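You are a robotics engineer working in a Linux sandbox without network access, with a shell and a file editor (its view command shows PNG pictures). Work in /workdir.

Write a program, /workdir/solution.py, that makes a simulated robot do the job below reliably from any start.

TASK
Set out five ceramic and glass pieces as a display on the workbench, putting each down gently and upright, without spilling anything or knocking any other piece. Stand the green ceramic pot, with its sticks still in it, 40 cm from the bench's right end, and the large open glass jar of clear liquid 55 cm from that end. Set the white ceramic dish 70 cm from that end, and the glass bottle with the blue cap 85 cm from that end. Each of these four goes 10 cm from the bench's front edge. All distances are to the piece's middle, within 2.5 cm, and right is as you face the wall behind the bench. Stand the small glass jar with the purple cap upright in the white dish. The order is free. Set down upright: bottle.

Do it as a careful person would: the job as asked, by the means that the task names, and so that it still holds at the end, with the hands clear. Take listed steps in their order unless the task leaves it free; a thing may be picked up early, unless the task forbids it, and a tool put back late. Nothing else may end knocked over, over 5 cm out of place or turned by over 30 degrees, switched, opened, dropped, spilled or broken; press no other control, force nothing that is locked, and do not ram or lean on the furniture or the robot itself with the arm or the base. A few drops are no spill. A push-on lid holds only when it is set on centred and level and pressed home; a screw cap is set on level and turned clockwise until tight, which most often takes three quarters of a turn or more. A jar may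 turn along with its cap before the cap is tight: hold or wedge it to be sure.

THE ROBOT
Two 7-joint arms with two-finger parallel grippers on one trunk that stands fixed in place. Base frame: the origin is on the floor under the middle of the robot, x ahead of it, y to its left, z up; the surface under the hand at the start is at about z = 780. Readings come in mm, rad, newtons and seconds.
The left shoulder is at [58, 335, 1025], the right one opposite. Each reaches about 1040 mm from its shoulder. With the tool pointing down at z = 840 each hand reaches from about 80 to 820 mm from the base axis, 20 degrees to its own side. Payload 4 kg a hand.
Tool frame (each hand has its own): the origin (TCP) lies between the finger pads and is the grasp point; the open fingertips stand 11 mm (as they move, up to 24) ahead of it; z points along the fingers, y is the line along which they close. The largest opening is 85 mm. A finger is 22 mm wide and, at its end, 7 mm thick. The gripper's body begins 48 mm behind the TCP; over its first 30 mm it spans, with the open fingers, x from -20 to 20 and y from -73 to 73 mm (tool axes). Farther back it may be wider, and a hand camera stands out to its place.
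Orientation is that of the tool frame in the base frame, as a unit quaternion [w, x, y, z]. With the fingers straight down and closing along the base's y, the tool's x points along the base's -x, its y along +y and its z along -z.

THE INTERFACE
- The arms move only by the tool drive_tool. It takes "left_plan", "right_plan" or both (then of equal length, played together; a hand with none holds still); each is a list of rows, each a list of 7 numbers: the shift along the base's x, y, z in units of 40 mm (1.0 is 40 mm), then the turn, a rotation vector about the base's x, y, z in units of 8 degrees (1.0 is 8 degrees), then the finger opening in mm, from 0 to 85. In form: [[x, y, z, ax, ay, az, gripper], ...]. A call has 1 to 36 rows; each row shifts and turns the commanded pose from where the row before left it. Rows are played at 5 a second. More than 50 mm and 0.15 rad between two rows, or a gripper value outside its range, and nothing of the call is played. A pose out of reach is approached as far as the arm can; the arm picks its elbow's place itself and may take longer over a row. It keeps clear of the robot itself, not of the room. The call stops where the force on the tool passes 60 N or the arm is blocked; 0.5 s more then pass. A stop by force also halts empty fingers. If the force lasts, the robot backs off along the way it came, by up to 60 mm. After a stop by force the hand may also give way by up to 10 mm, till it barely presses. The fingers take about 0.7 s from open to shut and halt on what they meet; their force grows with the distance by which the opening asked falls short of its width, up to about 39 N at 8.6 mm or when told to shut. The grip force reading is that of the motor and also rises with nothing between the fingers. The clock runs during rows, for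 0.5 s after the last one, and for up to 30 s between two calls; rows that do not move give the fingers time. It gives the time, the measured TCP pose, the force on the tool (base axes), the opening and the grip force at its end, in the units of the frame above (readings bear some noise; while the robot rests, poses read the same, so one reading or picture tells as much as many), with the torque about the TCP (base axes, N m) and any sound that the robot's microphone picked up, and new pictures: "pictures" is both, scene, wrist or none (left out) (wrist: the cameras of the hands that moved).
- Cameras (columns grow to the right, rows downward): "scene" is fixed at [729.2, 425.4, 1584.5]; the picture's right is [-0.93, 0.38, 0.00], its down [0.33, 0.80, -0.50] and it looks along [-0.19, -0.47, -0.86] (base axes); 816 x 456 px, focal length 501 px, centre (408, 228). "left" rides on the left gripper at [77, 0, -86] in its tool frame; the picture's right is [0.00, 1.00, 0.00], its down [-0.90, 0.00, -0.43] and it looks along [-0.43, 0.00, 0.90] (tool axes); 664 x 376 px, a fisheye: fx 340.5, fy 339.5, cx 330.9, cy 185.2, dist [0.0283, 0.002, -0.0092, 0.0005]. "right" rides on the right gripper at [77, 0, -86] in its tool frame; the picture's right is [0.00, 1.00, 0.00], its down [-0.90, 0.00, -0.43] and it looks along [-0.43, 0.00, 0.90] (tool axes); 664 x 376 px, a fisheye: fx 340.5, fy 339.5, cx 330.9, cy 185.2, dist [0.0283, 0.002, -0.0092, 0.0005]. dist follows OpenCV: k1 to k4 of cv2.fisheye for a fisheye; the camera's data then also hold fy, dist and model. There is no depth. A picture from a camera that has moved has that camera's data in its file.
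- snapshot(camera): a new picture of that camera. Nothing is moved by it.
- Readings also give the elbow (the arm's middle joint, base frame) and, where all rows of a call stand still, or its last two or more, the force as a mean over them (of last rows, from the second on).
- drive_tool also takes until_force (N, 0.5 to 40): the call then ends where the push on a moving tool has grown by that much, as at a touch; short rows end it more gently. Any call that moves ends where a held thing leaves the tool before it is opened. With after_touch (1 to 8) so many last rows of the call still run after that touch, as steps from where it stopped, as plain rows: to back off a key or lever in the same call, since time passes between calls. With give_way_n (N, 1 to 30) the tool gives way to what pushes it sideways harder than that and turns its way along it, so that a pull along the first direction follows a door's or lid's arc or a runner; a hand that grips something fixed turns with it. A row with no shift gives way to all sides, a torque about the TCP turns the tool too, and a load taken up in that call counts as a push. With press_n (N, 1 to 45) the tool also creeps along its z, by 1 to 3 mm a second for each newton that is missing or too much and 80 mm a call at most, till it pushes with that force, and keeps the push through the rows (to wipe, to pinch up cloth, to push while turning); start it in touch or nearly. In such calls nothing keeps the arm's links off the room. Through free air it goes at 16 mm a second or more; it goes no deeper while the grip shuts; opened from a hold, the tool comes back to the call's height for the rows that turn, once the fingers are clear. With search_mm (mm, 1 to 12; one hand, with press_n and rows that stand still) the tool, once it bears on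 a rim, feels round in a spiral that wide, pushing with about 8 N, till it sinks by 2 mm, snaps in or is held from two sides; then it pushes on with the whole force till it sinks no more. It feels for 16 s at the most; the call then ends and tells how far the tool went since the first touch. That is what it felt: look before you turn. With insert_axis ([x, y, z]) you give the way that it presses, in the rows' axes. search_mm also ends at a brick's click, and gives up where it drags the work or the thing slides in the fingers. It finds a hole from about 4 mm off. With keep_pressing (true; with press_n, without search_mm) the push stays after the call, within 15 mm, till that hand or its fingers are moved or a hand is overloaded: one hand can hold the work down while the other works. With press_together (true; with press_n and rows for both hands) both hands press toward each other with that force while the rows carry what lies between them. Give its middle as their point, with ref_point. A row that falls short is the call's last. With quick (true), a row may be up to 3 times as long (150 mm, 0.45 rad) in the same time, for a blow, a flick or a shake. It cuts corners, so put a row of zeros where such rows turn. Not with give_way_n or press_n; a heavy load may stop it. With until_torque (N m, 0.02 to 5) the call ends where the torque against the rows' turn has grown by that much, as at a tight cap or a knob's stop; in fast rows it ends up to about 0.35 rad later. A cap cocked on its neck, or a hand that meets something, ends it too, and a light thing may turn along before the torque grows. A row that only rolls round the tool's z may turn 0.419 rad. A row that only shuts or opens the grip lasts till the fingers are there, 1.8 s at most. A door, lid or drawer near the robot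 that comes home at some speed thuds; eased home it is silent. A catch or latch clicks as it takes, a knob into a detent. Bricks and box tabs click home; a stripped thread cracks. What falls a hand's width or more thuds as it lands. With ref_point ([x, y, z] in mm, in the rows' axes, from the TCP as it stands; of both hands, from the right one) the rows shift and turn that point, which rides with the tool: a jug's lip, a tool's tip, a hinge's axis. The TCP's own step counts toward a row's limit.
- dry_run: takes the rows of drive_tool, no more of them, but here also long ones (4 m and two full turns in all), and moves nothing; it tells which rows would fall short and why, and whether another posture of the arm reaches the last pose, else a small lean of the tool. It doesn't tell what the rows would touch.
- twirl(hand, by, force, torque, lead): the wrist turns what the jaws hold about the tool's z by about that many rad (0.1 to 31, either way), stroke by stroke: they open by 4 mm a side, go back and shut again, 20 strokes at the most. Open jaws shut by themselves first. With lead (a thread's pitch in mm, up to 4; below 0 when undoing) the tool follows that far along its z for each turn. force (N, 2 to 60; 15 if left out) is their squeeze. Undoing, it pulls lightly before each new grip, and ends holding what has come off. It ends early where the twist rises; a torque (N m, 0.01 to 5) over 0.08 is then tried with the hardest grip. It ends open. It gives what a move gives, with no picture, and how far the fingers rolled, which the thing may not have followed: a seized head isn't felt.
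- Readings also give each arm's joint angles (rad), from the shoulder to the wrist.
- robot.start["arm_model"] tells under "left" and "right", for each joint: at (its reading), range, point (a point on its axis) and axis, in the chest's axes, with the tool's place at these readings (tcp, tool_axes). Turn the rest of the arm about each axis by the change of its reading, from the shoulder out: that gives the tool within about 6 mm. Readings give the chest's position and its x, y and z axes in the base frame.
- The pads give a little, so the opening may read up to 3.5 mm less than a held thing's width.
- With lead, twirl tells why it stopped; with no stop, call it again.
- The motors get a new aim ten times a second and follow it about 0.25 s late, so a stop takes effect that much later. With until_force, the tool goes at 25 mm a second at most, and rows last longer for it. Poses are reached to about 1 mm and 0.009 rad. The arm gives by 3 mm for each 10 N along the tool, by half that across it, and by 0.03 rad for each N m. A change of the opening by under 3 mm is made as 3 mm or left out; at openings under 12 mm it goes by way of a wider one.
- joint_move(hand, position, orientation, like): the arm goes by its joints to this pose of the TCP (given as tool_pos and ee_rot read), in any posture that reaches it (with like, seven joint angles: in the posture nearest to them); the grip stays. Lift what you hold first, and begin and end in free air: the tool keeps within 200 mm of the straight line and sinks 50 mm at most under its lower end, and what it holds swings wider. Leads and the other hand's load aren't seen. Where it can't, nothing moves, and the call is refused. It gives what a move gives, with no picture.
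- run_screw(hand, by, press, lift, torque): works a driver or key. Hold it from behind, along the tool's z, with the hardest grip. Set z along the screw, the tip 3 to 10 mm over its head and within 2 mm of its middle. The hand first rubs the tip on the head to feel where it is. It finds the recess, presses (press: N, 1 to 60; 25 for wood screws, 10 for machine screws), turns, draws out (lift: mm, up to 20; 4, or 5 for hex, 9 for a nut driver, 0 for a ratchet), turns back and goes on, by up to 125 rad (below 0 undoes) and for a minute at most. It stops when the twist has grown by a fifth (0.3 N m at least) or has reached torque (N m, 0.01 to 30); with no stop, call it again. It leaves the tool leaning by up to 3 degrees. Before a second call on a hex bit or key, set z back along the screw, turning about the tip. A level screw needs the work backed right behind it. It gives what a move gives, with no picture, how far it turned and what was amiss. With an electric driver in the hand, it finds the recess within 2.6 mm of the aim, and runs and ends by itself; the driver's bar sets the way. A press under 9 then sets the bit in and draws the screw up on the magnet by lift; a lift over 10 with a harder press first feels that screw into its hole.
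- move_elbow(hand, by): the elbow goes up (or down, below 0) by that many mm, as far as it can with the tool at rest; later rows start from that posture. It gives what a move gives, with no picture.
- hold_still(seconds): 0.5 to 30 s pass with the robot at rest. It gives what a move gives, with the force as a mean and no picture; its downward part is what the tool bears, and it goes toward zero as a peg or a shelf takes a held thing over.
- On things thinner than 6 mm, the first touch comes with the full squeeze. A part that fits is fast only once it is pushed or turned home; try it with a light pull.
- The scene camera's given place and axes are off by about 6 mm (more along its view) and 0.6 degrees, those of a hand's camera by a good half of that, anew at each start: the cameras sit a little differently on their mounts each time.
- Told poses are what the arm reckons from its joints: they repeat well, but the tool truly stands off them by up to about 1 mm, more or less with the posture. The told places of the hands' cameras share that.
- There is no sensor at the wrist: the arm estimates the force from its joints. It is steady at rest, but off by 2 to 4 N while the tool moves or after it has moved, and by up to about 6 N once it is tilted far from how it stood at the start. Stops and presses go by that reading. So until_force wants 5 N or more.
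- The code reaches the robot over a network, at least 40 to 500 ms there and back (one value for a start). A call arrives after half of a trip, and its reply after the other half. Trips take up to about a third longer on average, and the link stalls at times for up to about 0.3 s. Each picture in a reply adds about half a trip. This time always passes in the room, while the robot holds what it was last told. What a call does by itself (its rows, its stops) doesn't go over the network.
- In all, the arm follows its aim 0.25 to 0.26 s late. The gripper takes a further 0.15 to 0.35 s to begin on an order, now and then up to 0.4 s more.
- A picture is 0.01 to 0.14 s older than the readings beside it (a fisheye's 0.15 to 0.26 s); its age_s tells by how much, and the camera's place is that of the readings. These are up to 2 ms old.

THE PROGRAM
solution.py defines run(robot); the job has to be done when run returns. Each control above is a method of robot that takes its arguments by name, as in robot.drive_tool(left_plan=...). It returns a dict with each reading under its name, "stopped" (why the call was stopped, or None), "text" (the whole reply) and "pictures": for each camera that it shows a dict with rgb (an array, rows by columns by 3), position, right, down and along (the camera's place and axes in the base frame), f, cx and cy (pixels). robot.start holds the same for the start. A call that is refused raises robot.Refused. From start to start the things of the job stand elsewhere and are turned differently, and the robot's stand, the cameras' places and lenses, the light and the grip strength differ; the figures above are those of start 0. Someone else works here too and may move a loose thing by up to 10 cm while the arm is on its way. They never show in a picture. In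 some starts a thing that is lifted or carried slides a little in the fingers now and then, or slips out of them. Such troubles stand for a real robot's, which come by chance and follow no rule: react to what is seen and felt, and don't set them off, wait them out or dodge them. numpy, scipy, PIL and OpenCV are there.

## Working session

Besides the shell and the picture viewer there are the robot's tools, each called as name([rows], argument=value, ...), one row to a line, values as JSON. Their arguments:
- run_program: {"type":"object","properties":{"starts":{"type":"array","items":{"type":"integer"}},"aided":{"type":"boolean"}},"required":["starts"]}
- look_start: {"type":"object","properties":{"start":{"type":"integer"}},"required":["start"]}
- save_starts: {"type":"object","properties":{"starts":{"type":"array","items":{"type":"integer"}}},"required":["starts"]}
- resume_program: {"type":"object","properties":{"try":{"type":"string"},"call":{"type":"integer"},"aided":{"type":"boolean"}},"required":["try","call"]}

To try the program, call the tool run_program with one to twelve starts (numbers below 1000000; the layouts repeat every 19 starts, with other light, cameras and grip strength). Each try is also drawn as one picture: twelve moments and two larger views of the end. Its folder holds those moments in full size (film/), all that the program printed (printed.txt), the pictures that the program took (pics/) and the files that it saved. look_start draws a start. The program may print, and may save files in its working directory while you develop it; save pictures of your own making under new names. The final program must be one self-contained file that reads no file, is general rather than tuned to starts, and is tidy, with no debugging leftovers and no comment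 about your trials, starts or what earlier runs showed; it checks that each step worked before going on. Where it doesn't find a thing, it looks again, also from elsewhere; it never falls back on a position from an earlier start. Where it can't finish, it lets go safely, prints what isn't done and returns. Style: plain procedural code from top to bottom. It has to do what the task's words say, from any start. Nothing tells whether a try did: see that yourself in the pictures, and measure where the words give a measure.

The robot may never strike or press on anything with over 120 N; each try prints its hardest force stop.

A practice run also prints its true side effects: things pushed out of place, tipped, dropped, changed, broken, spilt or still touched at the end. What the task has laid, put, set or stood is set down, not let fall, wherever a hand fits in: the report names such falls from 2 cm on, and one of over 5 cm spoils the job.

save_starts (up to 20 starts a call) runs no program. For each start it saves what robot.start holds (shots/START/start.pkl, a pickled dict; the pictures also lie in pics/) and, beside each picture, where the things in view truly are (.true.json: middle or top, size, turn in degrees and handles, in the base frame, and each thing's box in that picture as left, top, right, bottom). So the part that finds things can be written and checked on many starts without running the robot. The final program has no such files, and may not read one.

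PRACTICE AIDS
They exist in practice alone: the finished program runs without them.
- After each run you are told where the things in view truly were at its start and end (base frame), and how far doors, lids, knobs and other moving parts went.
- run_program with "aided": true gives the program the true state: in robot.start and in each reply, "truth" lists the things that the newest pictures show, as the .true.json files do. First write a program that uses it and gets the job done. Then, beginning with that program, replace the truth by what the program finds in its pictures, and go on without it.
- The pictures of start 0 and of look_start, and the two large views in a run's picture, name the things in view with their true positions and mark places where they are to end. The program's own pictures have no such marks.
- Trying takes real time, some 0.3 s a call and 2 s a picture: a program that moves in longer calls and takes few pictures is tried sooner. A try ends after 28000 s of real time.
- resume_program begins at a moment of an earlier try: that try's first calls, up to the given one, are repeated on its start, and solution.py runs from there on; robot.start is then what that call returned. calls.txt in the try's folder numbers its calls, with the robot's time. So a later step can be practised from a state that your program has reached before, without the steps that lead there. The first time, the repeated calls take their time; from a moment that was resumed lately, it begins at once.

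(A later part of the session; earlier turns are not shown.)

View /tmp/m6.png

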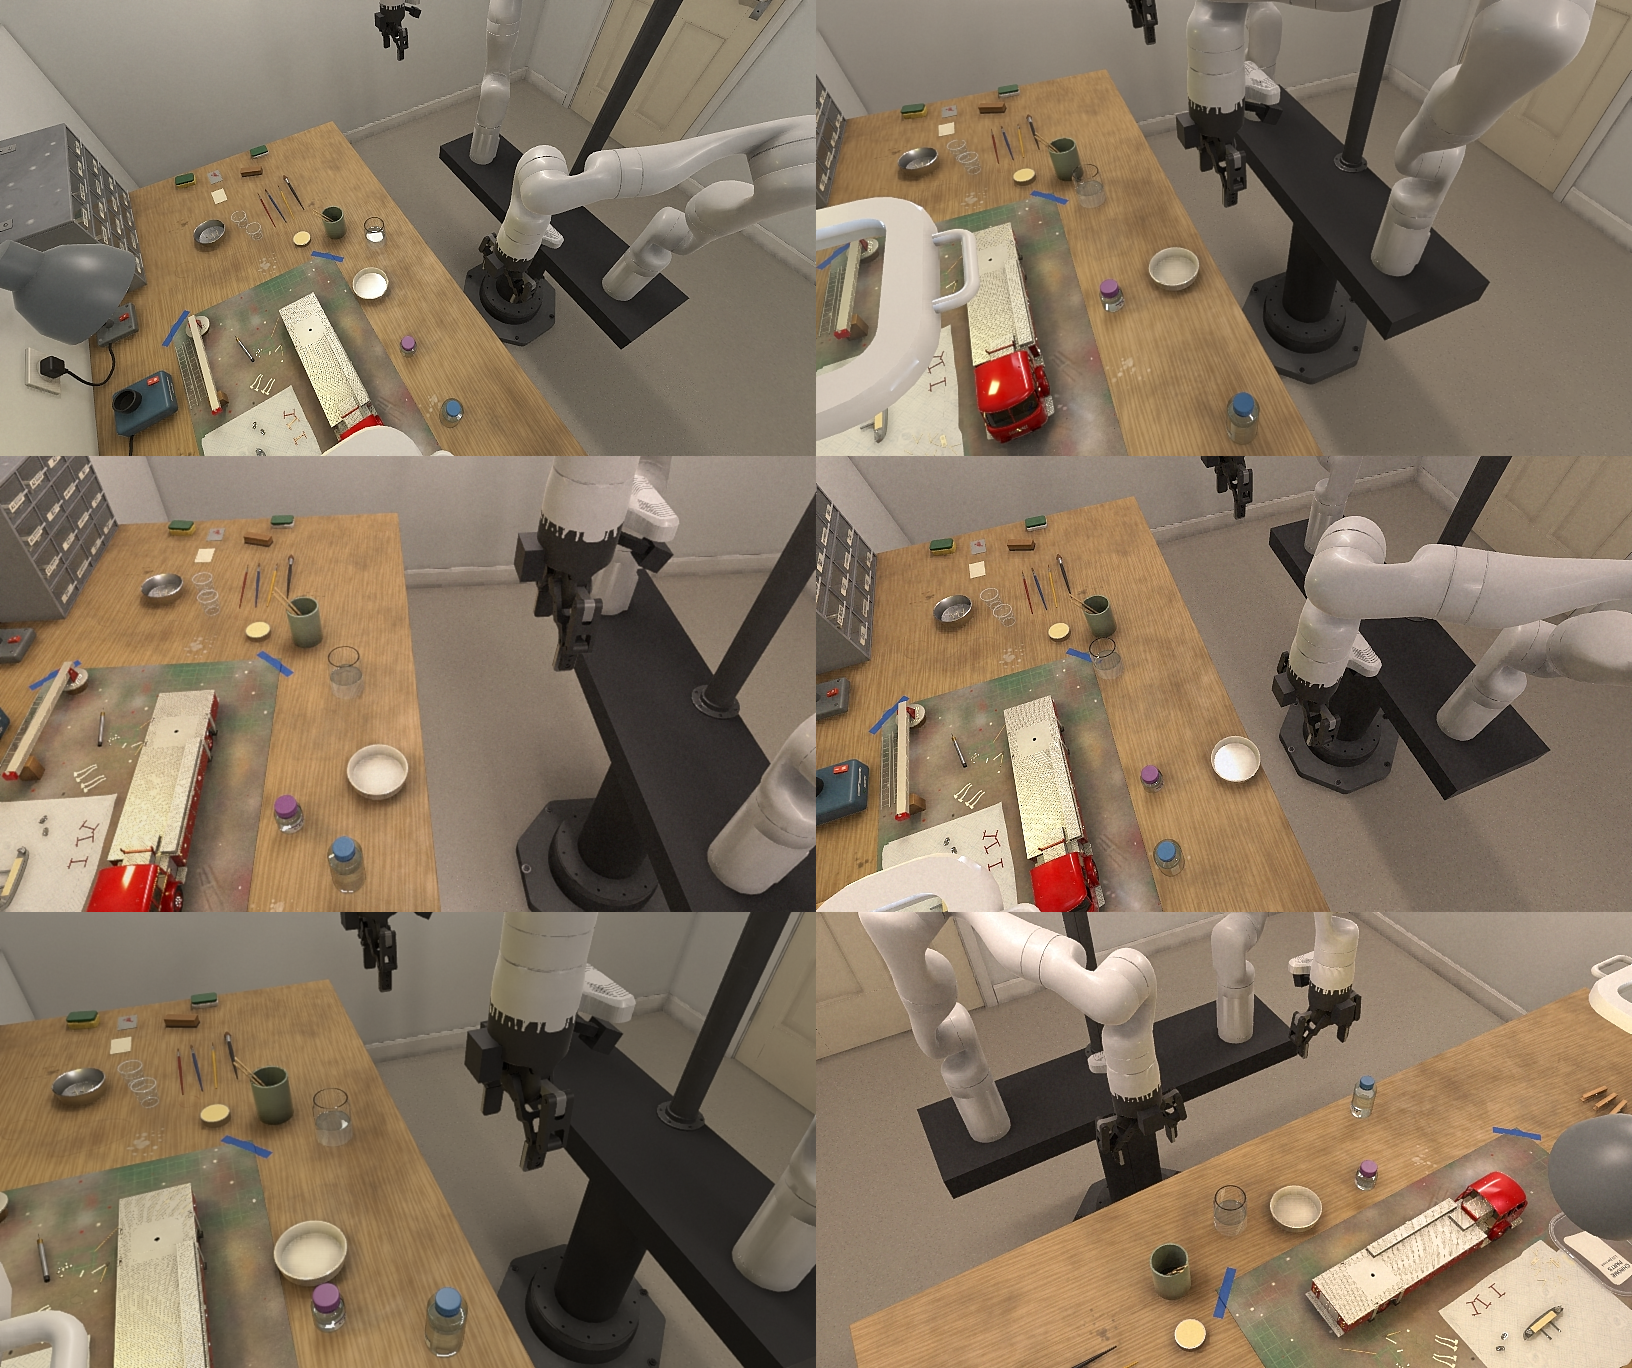

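View /tmp/m12.png

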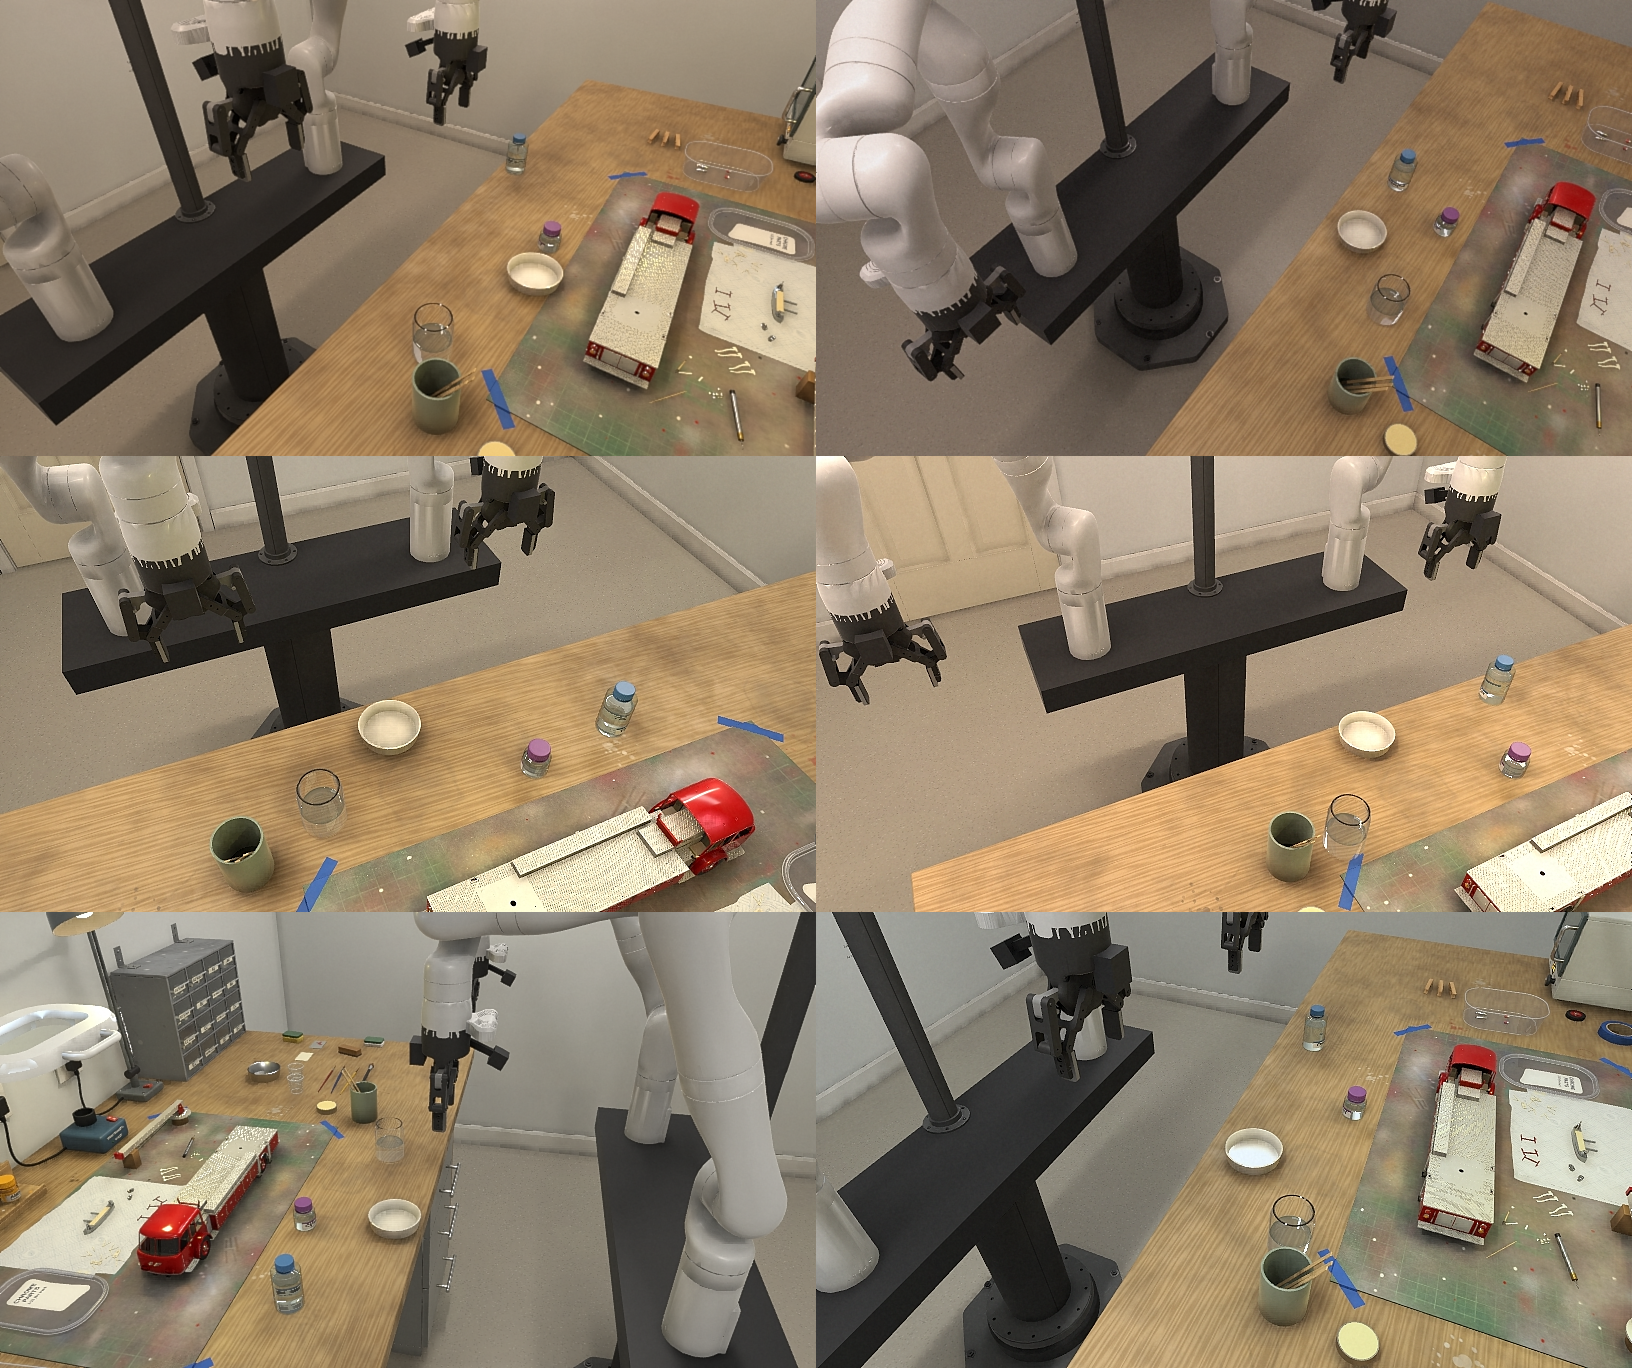

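```bash
cd /workdir && cat > show.py <<'EOF'
import json,pickle,sys,numpy as np
other={}
for s in range(int(sys.argv[1]),int(sys.argv[2])):
    d=pickle.load(open(f'shots/{s}/start.pkl','rb'))
    T={}
    for c in ['scene','left','right']:
        for t in json.load(open(f'shots/{s}/pics/000_{c}.true.json'))['things']:
            T[t['name']]=t
    print('==',s,'L',d['left_tool_pos'],'R',d['right_tool_pos'],'bench',T['workbench']['top'],T['workbench']['yaw'], 'f',d['pictures']['left']['f'],d['pictures']['right']['f'],d['pictures']['left']['rgb'].shape)
    print('     ',' '.join(f"{k.split()[1]}:{[int(v) for v in T[k]['centre'][:2]]}y{int(T[k]['yaw'])}" for k in ['brush pot','rinsing jar','thinner dish','thinner bottle','cement jar'] if k in T), {tuple(T[k]['size']) for k in ['brush pot','rinsing jar','thinner dish','thinner bottle','cement jar'] if k in T} if s<3 else '')
    for k in T:
        other.setdefault(k,(s,T[k],T['workbench']['top']))
for k,v in other.items(): print(k,v)
EOF
python3 show.py 0 19
```

```text
== 0 L [490.8, 233.5, 1061.7] R [500.1, -212.1, 1024.8] bench [610.0, 270.0, 780.0] -90.0 f 340.5 340.5 (376, 664, 3)
      pot:[700, -160]y-90 jar:[633, -64]y-132 dish:[601, 95]y-10 bottle:[720, 152]y-80 jar:[700, 280]y-90 {(42.0, 42.0, 53.0), (48.0, 48.0, 93.0), (64.0, 64.0, 86.0), (66.0, 66.0, 85.0), (100.0, 98.0, 25.0)}
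== 1 L [514.7, 358.2, 1039.5] R [503.8, -204.7, 1053.3] bench [660.0, 270.0, 780.0] -90.0 f 340.5 340.5 (376, 664, 3)
      pot:[750, -160]y-90 jar:[769, -15]y-1 dish:[592, 137]y144 bottle:[600, 554]y106 jar:[750, 280]y-90 {(42.0, 42.0, 53.0), (48.0, 48.0, 93.0), (64.0, 64.0, 86.0), (66.0, 66.0, 85.0), (100.0, 98.0, 25.0)}
== 2 L [469.2, 275.3, 1041.1] R [520.6, -155.8, 1026.5] bench [610.0, 270.0, 780.0] -90.0 f 340.5 340.5 (376, 664, 3)
      pot:[700, -160]y-90 jar:[678, -1]y-99 dish:[578, 235]y49 bottle:[549, 561]y23 jar:[700, 280]y-90 {(42.0, 42.0, 53.0), (48.0, 48.0, 93.0), (64.0, 64.0, 86.0), (66.0, 66.0, 85.0), (100.0, 98.0, 25.0)}
== 3 L [429.8, 163.0, 1055.8] R [304.9, -573.6, 1101.8] bench [560.0, 170.0, 780.0] -90.0 f 340.5 340.5 (376, 664, 3)
      pot:[650, -260]y-90 jar:[530, -106]y-160 dish:[580, 88]y174 bottle:[663, 529]y-139 jar:[650, 180]y-90 
== 4 L [455.9, 295.8, 1072.4] R [335.6, -539.9, 1086.3] bench [610.0, 220.0, 780.0] -90.0 f 340.5 340.5 (376, 664, 3)
      pot:[700, -210]y-90 jar:[595, -20]y79 dish:[597, 310]y-161 bottle:[696, 499]y-172 jar:[700, 230]y-90 
== 5 L [504.4, 203.7, 1024.2] R [309.8, -572.4, 1079.5] bench [660.0, 170.0, 780.0] -90.0 f 340.5 340.5 (376, 664, 3)
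      pot:[750, -260]y-90 jar:[719, -72]y115 dish:[587, 160]y141 bottle:[632, 401]y-169 jar:[750, 180]y-90 
== 6 L [494.6, 225.4, 1022.6] R [293.4, -586.7, 1108.2] bench [610.0, 170.0, 780.0] -90.0 f 340.5 340.5 (376, 664, 3)
      pot:[700, -260]y-90 jar:[611, -161]y-41 dish:[697, -29]y-90 bottle:[698, 362]y-29 jar:[700, 180]y-90 
== 7 L [457.3, 294.5, 1067.7] R [426.0, -173.4, 1116.9] bench [560.0, 220.0, 780.0] -90.0 f 340.5 340.5 (376, 664, 3)
      pot:[650, -210]y-90 jar:[620, -84]y-2 dish:[517, 205]y-169 bottle:[527, 546]y30 jar:[650, 230]y-90 
== 8 L [400.0, 226.7, 1145.9] R [316.5, -563.9, 1097.4] bench [660.0, 220.0, 780.0] -90.0 f 340.5 340.5 (376, 664, 3)
      pot:[750, -210]y-90 jar:[664, -55]y49 dish:[611, 153]y-12 bottle:[658, 326]y27 jar:[750, 230]y-90 
== 9 L [492.6, 300.2, 1009.2] R [438.0, -138.8, 1111.1] bench [660.0, 220.0, 780.0] -90.0 f 340.5 340.5 (376, 664, 3)
      pot:[750, -210]y-90 jar:[764, -78]y92 dish:[579, 249]y-40 bottle:[762, 387]y33 jar:[750, 230]y-90 
== 10 L [487.1, 240.8, 1051.1] R [490.7, -235.2, 1015.6] bench [610.0, 220.0, 780.0] -90.0 f 340.5 340.5 (376, 664, 3)
      pot:[700, -210]y-90 jar:[612, -114]y-105 dish:[702, 131]y-110 bottle:[572, 305]y27 jar:[700, 230]y-90 
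== 11 L [466.4, 278.3, 1016.8] R [528.9, -127.3, 1022.1] bench [560.0, 270.0, 780.0] -90.0 f 340.5 340.5 (376, 664, 3)
      pot:[650, -160]y-90 jar:[593, -4]y-104 dish:[637, 117]y33 bottle:[486, 401]y-40 jar:[650, 280]y-90 
== 12 L [483.2, 248.7, 1036.6] R [436.7, -144.8, 1112.5] bench [610.0, 270.0, 780.0] -90.0 f 340.5 340.5 (376, 664, 3)
      pot:[700, -160]y-90 jar:[641, -71]y-166 dish:[711, 176]y96 bottle:[522, 519]y-158 jar:[700, 280]y-90 
== 13 L [421.7, 183.1, 1075.7] R [294.1, -586.2, 1052.3] bench [610.0, 170.0, 780.0] -90.0 f 340.5 340.5 (376, 664, 3)
      pot:[700, -260]y-90 jar:[680, -73]y69 dish:[564, 64]y45 bottle:[568, 245]y-16 jar:[700, 180]y-90 
== 14 L [479.5, 255.5, 1026.7] R [511.4, -183.4, 1029.4] bench [610.0, 220.0, 780.0] -90.0 f 340.5 340.5 (376, 664, 3)
      pot:[700, -210]y-90 jar:[664, -94]y-163 dish:[552, 48]y138 bottle:[675, 386]y150 jar:[700, 230]y-90 
== 15 L [485.0, 245.2, 1035.6] R [398.1, -661.0, 1019.1] bench [660.0, 220.0, 780.0] -90.0 f 340.5 340.5 (376, 664, 3)
      pot:[750, -210]y-90 jar:[755, -115]y-164 dish:[583, 42]y-136 bottle:[591, 330]y-66 jar:[750, 230]y-90 
== 16 L [489.7, 236.2, 1058.5] R [501.8, -207.6, 1053.7] bench [660.0, 220.0, 780.0] -90.0 f 340.5 340.5 (376, 664, 3)
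      pot:[750, -210]y-90 jar:[647, -44]y-47 dish:[583, 193]y66 bottle:[705, 432]y46 jar:[750, 230]y-90 
== 17 L [481.9, 251.3, 1071.5] R [441.5, -128.6, 1103.6] bench [610.0, 270.0, 780.0] -90.0 f 340.5 340.5 (376, 664, 3)
      pot:[700, -160]y-90 jar:[680, -67]y-26 dish:[564, 96]y-145 bottle:[564, 486]y97 jar:[700, 280]y-90 
== 18 L [469.1, 274.8, 1042.5] R [324.0, -555.6, 1071.5] bench [660.0, 220.0, 780.0] -90.0 f 340.5 340.5 (376, 664, 3)
      pot:[750, -210]y-90 jar:[715, -105]y-103 dish:[619, 177]y108 bottle:[637, 523]y176 jar:[750, 230]y-90 
brush pot (0, {'name': 'brush pot', 'centre': [700.0, -160.0, 822.0], 'size': [66.0, 66.0, 85.0], 'yaw': -90.0, 'tilt': 0, 'foot_top_z': [780.0, 865.0], 'box': [344, 251, 412, 342]}, [610.0, 270.0, 780.0])
workbench (0, {'name': 'workbench', 'top': [610.0, 270.0, 780.0], 'size': [1700.0, 240.0], 'yaw': -90.0}, [610.0, 270.0, 780.0])
rinsing jar (0, {'name': 'rinsing jar', 'centre': [633.0, -64.0, 823.0], 'size': [64.0, 64.0, 86.0], 'yaw': -132.0, 'tilt': 0, 'foot_top_z': [780.0, 866.0], 'box': [426, 203, 507, 286]}, [610.0, 270.0, 780.0])
thinner dish (0, {'name': 'thinner dish', 'centre': [601.0, 95.0, 792.0], 'size': [100.0, 98.0, 25.0], 'yaw': -10.0, 'tilt': 0, 'foot_top_z': [780.0, 805.0], 'box': [536, 168, 605, 245]}, [610.0, 270.0, 780.0])
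thinner bottle (0, {'name': 'thinner bottle', 'centre': [720.0, 152.0, 826.0], 'size': [48.0, 48.0, 93.0], 'yaw': -80.0, 'tilt': 0, 'foot_top_z': [780.0, 873.0], 'box': [552, 253, 615, 323]}, [610.0, 270.0, 780.0])
cement jar (0, {'name': 'cement jar', 'centre': [700.0, 280.0, 806.0], 'size': [42.0, 42.0, 53.0], 'yaw': -90.0, 'tilt': 0, 'foot_top_z': [780.0, 833.0], 'box': [617, 240, 651, 278]}, [610.0, 270.0, 780.0])
stirring stick (0, {'name': 'stirring stick', 'centre': [715.0, -149.0, 847.0], 'size': [6.0, 2.0, 135.0], 'yaw': -86.0, 'tilt': 29, 'foot_top_z': [788.0, 907.0], 'box': [378, 304, 395, 380]}, [610.0, 270.0, 780.0])
thinner bottle cap (0, {'name': 'thinner bottle cap', 'centre': [720.0, 152.0, 870.0], 'size': [30.0, 30.0, 12.0], 'yaw': -80.0, 'tilt': 0, 'foot_top_z': [864.0, 876.0], 'box': [589, 296, 614, 322]}, [610.0, 270.0, 780.0])
cement jar cap (0, {'name': 'cement jar cap', 'centre': [700.0, 280.0, 830.0], 'size': [33.0, 33.0, 12.0], 'yaw': -90.0, 'tilt': 0, 'foot_top_z': [824.0, 836.0], 'box': [635, 257, 656, 282]}, [610.0, 270.0, 780.0])
wax tin (0, {'name': 'wax tin', 'centre': [805.0, -180.0, 787.0], 'size': [52.0, 52.0, 15.0], 'yaw': -90.0, 'tilt': 0, 'foot_top_z': [780.0, 795.0], 'box': [334, 316, 364, 347]}, [610.0, 270.0, 780.0])
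dusting brush (0, {'name': 'dusting brush', 'centre': [757.0, -384.0, 785.0], 'size': [179.0, 18.0, 15.0], 'yaw': -89.0, 'tilt': 2, 'foot_top_z': [774.0, 796.0], 'box': [209, 300, 269, 310]}, [610.0, 270.0, 780.0])
cement brush (0, {'name': 'cement brush', 'centre': [795.0, -361.0, 783.0], 'size': [172.0, 7.0, 6.0], 'yaw': -92.0, 'tilt': 1, 'foot_top_z': [778.0, 787.0], 'box': [204, 318, 285, 327]}, [610.0, 270.0, 780.0])
wide paint brush (0, {'name': 'wide paint brush', 'centre': [830.0, -362.0, 784.0], 'size': [174.0, 9.0, 8.0], 'yaw': -86.0, 'tilt': 1, 'foot_top_z': [778.0, 790.0], 'box': [196, 329, 287, 344]}, [610.0, 270.0, 780.0])
front left wheel (1, {'name': 'front left wheel', 'centre': [895.0, 404.0, 804.0], 'moves': 'turns', 'axis': [1.0, 0.02, 0.0], 'pivot': [895.0, 404.0, 804.0], 'now': -0.0, 'shut_open': [0.0, 360.0], 'box': [614, 305, 638, 329]}, [660.0, 270.0, 780.0])
boom rest (6, {'name': 'boom rest', 'centre': [888.0, 254.0, 854.0], 'size': [3.0, 42.0, 27.0], 'yaw': -89.0, 'tilt': 0, 'foot_top_z': [841.0, 868.0], 'box': [633, 348, 648, 367]}, [610.0, 170.0, 780.0])
model fire truck (6, {'name': 'model fire truck', 'centre': [890.0, 151.0, 824.0], 'size': [452.0, 101.0, 66.0], 'yaw': -89.0, 'tilt': 0, 'foot_top_z': [790.0, 857.0], 'box': [592, 321, 668, 379]}, [610.0, 170.0, 780.0])
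truck cab (6, {'name': 'truck cab', 'centre': [887.0, 328.0, 841.0], 'size': [111.0, 99.0, 76.0], 'yaw': -89.0, 'tilt': 0, 'foot_top_z': [803.0, 879.0], 'box': [632, 319, 675, 372]}, [610.0, 170.0, 780.0])
```

```bash
cd /workdir && python3 - <<'EOF'
import cv2,numpy as np
ims=[np.hstack([cv2.imread(f'/workdir/shots/{s}/pics/000_{c}.png') for c in ('right','left')]) for s in (1,3,9,15)]
cv2.imwrite('/tmp/w.png',np.vstack(ims))
im=cv2.imread('shots/14/pics/000_scene.png')
cv2.imwrite('/tmp/z.png',cv2.resize(im[200:450,190:670],None,fx=3.4,fy=3.4,interpolation=cv2.INTER_CUBIC))
EOF
```

```text
(no output)
```

View /tmp/w.png

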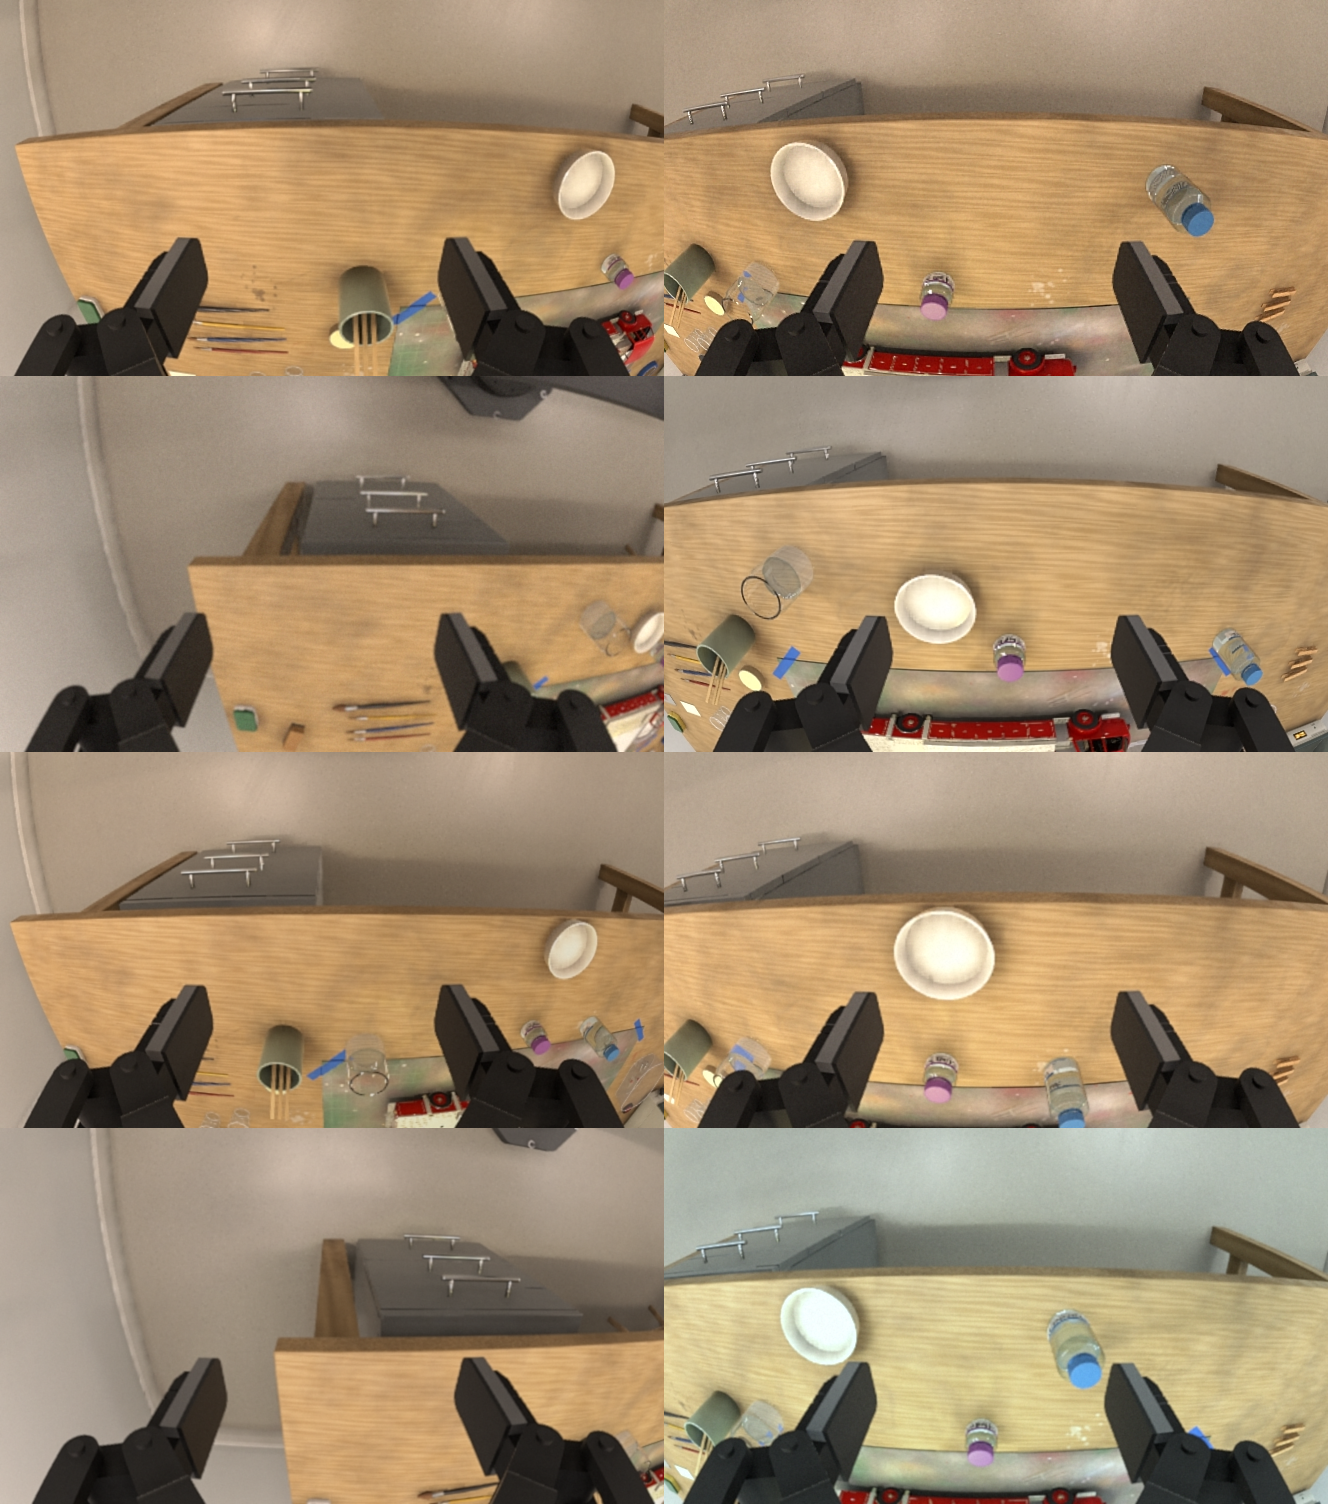

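View /tmp/z.png

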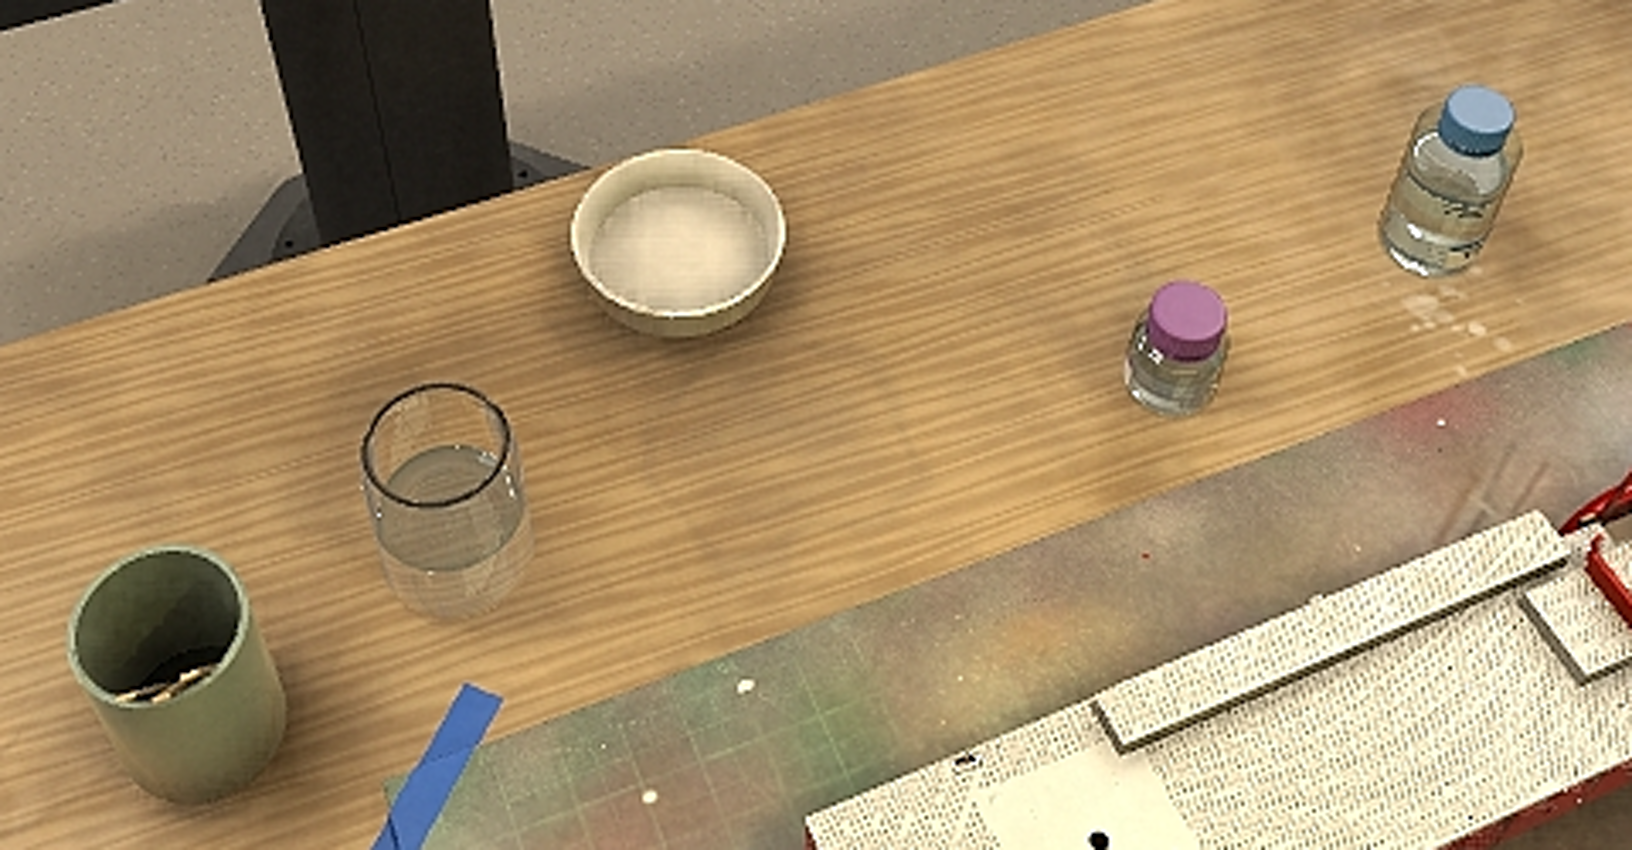

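```bash
cd /workdir && python3 - <<'EOF'
import pickle,numpy as np,cv2
for s in range(19):
    d=pickle.load(open(f'shots/{s}/start.pkl','rb'))
    print(s,d['left_joint angles'],d['right_joint angles'],d['right_ee_rot'])
a=cv2.imread('shots/16/pics/000_scene.png')[0:240,380:540]
b=cv2.imread('shots/14/pics/000_scene.png')[0:240,100:280]
c=cv2.imread('shots/11/pics/000_scene.png')[0:240,460:560]
e=cv2.imread('shots/10/pics/000_scene.png')[20:260,450:650]
im=np.hstack([a,b,c,e])
im=(255*(im/255.)**0.6).astype(np.uint8)
cv2.imwrite('/tmp/z.png',cv2.resize(im,None,fx=3,fy=3,interpolation=cv2.INTER_CUBIC))
EOF
```

```text
0 [-0.428, 0.511, -1.068, 1.398, 0.445, 1.489, 2.522] [-0.339, 0.553, -1.0, 1.442, 0.466, 1.398, 2.468] [-0.001, 0.0, 1.0, 0.0]
1 [0.632, 0.525, 1.145, 1.459, -0.476, 1.461, -2.63] [-0.209, 0.476, -0.785, 1.358, 0.333, 1.443, 2.58] [0.0, 0.0, 1.0, 0.0]
2 [2.368, -0.742, 1.508, 1.599, 0.742, 1.592, 2.278] [-0.049, 0.55, -0.709, 1.312, 0.351, 1.401, 2.499] [0.001, 0.0, 1.0, 0.002]
3 [-0.08, 0.305, -0.681, 1.536, 0.194, 1.368, 2.527] [-0.777, 0.077, 0.012, 1.599, -0.002, 1.466, -2.354] [0.0, 0.0, 1.0, 0.0]
4 [-0.742, 0.469, -1.279, 1.51, 0.45, 1.496, 2.602] [-0.445, 0.079, 0.232, 1.649, -0.021, 1.414, -2.459] [0.002, -0.002, 1.0, 0.0]
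5 [-0.26, 0.524, -0.878, 1.428, 0.405, 1.375, 2.513] [-0.738, 0.091, 0.038, 1.656, -0.003, 1.395, -2.363] [0.0, 0.0, 1.0, 0.0]
6 [-0.36, 0.513, -0.949, 1.478, 0.421, 1.365, 2.525] [-0.71, 0.077, 0.14, 1.578, -0.01, 1.489, -2.292] [0.0, 0.0, 1.0, 0.0]
7 [2.279, -0.665, 1.499, 1.573, 0.665, 1.613, 2.375] [-0.176, 0.284, -0.794, 1.386, 0.201, 1.553, 2.539] [0.001, 0.0, 1.0, 0.001]
8 [-0.248, 0.138, -0.635, 1.419, 0.082, 1.611, 2.763] [-0.634, 0.079, 0.122, 1.611, -0.01, 1.452, -2.388] [0.001, 0.001, 1.0, 0.0]
9 [-0.698, 0.726, -1.407, 1.548, 0.717, 1.478, 2.407] [0.105, 0.305, -0.518, 1.328, 0.152, 1.546, 2.532] [0.001, 0.001, 1.0, -0.001]
10 [-0.096, 0.342, -0.424, 1.457, 0.141, 1.37, 2.806] [-0.45, 0.557, -1.086, 1.517, 0.499, 1.367, 2.466] [0.001, 0.001, 1.0, 0.001]
11 [-0.454, 0.379, -0.81, 1.616, 0.283, 1.271, 2.737] [0.075, 0.572, -0.597, 1.251, 0.314, 1.408, 2.494] [0.0, 0.001, 1.0, 0.0]
12 [-0.157, 0.349, -0.485, 1.508, 0.166, 1.325, 2.798] [0.056, 0.302, -0.567, 1.335, 0.161, 1.55, 2.534] [0.0, 0.0, 1.0, 0.0]
13 [-0.094, 0.244, -0.614, 1.531, 0.141, 1.412, 2.613] [-1.019, 0.112, -0.208, 1.723, 0.023, 1.309, -2.337] [0.0, 0.002, 1.0, 0.001]
14 [-0.173, 0.344, -0.483, 1.546, 0.162, 1.292, 2.812] [-0.154, 0.524, -0.778, 1.367, 0.365, 1.396, 2.522] [0.0, 0.0, 1.0, 0.0]
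15 [-0.274, 0.393, -0.684, 1.497, 0.25, 1.342, 2.71] [-0.763, 0.414, 0.023, 1.417, -0.009, 1.311, -2.354] [0.0, 0.0, 1.0, 0.0]
16 [-0.267, 0.401, -0.724, 1.419, 0.265, 1.419, 2.684] [-0.215, 0.466, -0.78, 1.367, 0.326, 1.438, 2.59] [0.001, -0.001, 1.0, -0.001]
17 [-0.41, 0.414, -0.901, 1.415, 0.323, 1.464, 2.658] [0.094, 0.335, -0.574, 1.323, 0.18, 1.534, 2.492] [0.0, 0.0, 1.0, 0.0]
18 [-0.668, 0.576, -1.328, 1.539, 0.56, 1.466, 2.466] [-0.569, 0.089, 0.157, 1.684, -0.012, 1.368, -2.414] [0.0, -0.001, 1.0, -0.001]
```

View /tmp/z.png

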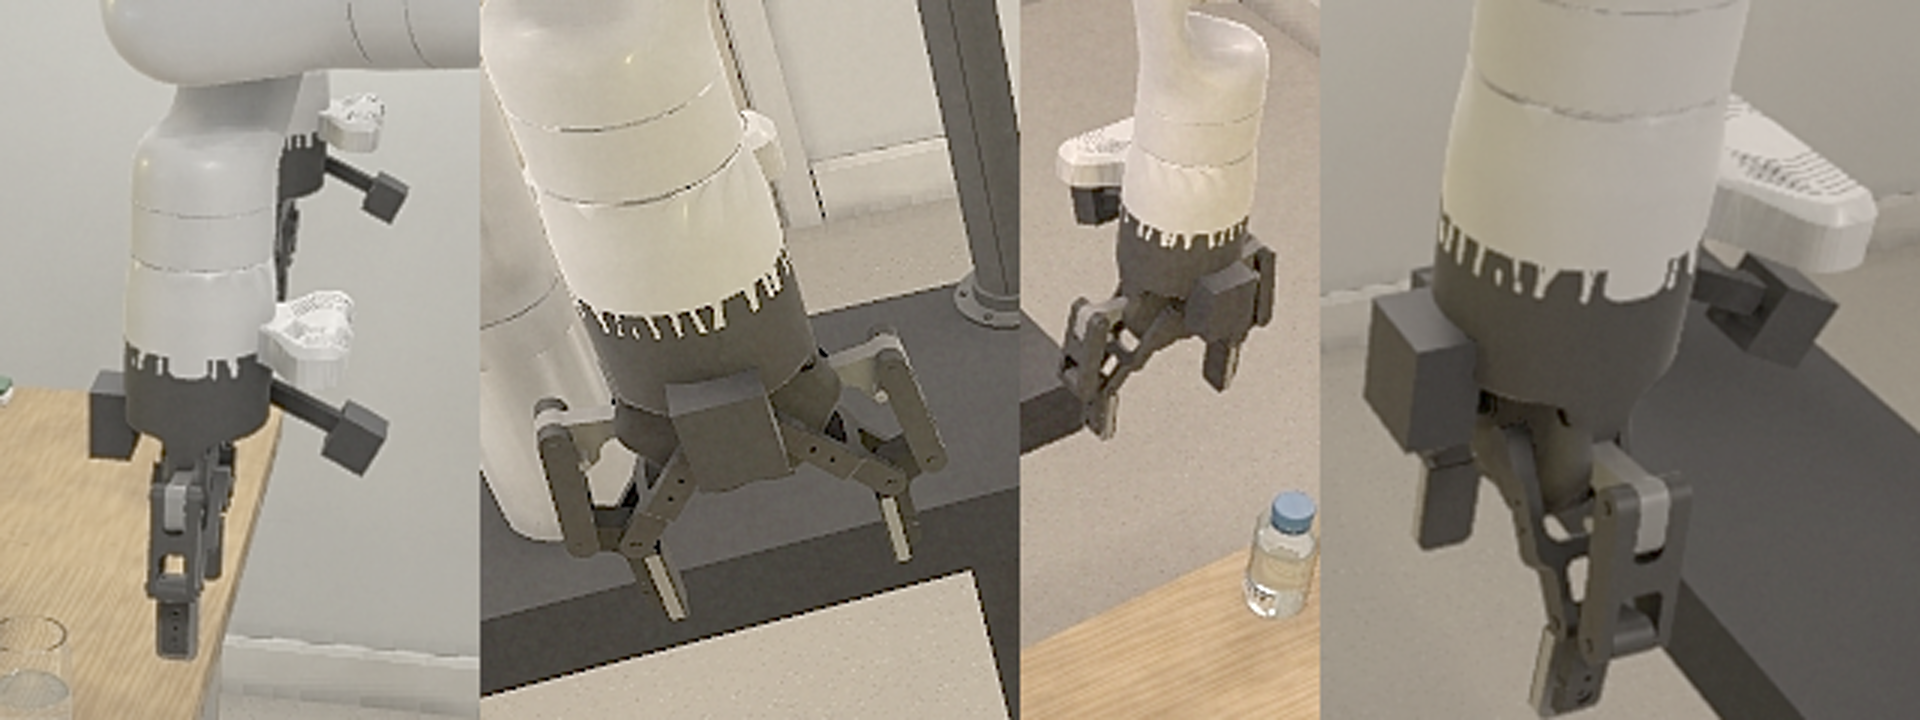

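```bash
cd /workdir && cat > lib0.py <<'EOF'
import pickle, numpy as np, cv2
from scipy.spatial.transform import Rotation as Rot

def tool(yaw, lean, roll=0.0):
    flip = np.diag([1.0, -1.0, -1.0])
    return (Rot.from_euler('z', yaw, degrees=True) * Rot.from_euler('y', -lean, degrees=True) * Rot.from_euler('x', roll, degrees=True)).as_matrix() @ flip

def quat(R):
    x, y, z, w = Rot.from_matrix(R).as_quat()
    return [float(w), float(x), float(y), float(z)]

def pose(r, hand):
    w, x, y, z = r[hand + '_ee_rot']
    return np.array(r[hand + '_tool_pos'], float), Rot.from_quat([x, y, z, w]).as_matrix()

def rows_to(p0, R0, p1, R1, grip, speed=150.0, spin=30.0):
    rv = Rot.from_matrix(R1 @ R0.T).as_rotvec(degrees=True)
    n = int(np.ceil(1.5 * 5 * max(np.linalg.norm(p1 - p0) / speed, np.linalg.norm(rv) / spin))) + 1
    t = np.linspace(0, 1, n + 1)
    s = np.diff(3 * t**2 - 2 * t**3)
    return [[*((p1 - p0) * k / 40), *(rv * k / 8), grip] for k in s]

S = {}
def go(robot, hand, p, R, grip=85, speed=200.0, spin=38.0, **kw):
    p0, R0 = pose(S['r'], hand)
    rows = rows_to(p0, R0, np.array(p, float), R, grip, speed, spin)
    rows = [[float(v) for v in r] for r in rows]
    for i in range(0, len(rows), 36):
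        r = robot.drive_tool(**{hand + '_plan': rows[i:i + 36]}, **kw)
        S['r'] = {**S['r'], **r}
        if r['stopped']:
            print('stopped', r['stopped'])
            break
    p2, R2 = pose(S['r'], hand)
    print(hand, 'err', np.round(p2 - p, 1), np.round(Rot.from_matrix(R2 @ R.T).as_rotvec(degrees=True), 2), r.get(hand + '_joint angles'), r.get(hand + '_ft_force'), r.get(hand + '_grip_width'), r.get(hand + '_finger_force'))
    return r
EOF
cat lib0.py > solution.py; cat >> solution.py <<'EOF'

def run(robot):
    S['r'] = robot.start
    T = {t['name']: t for t in robot.start['truth']} if isinstance(robot.start['truth'], list) else robot.start['truth']
    print(type(robot.start['truth']), list(T))
    data = []
    def snap(cam, tag):
        r = robot.snapshot(camera=cam)
        if not data: print({k: v for k, v in r.items() if k not in ('pictures', 'truth')})
        data.append(dict(tag=tag, cam=cam, pic=r['pictures'][cam], truth=r.get('truth'), state={k: v for k, v in S['r'].items() if k not in ('pictures', 'truth')}))
    for hand, y in (('right', -450), ('left', 450)):
        r = robot.joint_move(hand=hand, position=[560, y, 1080], orientation=quat(tool(0, 25)), like=[0, 0.1, 0, 1.9, 0, 0.7, 0])
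        print(r['text'])
        S['r'] = {**S['r'], **r}
    snap('scene', 'scene')
    for hand, ys in (('right', (-650, -400, -150)), ('left', (500, 300, 100))):
        for y in ys:
            r = go(robot, hand, [600, y, 1060], tool(0, 25))
            snap(hand, 'survey')
        print(r['text'])
        for name in (('brush pot', 'rinsing jar') if hand == 'right' else ('thinner dish', 'cement jar', 'thinner bottle')):
            c = np.array(T[name]['centre'])
            for yaw, lean, h in ((0, 25, 990), (45, 25, 940), (-30, 35, 930)):
                if hand == 'left': yaw = -yaw
                R = tool(yaw, lean)
                p = np.array([c[0], c[1], h]) - 40 * np.array([np.cos(np.radians(yaw)), np.sin(np.radians(yaw)), 0])
                if name == 'brush pot': p[2] = max(p[2], 950)
                go(robot, hand, p, R)
                snap(hand, name)
            p[2] = 990
            go(robot, hand, p, R)
        go(robot, hand, [450, ys[0] * 0.7, 1080], tool(0, 25))
    snap('scene', 'scene')
    pickle.dump(data, open('data.pkl', 'wb'))
EOF
```

```text
(no output)
```

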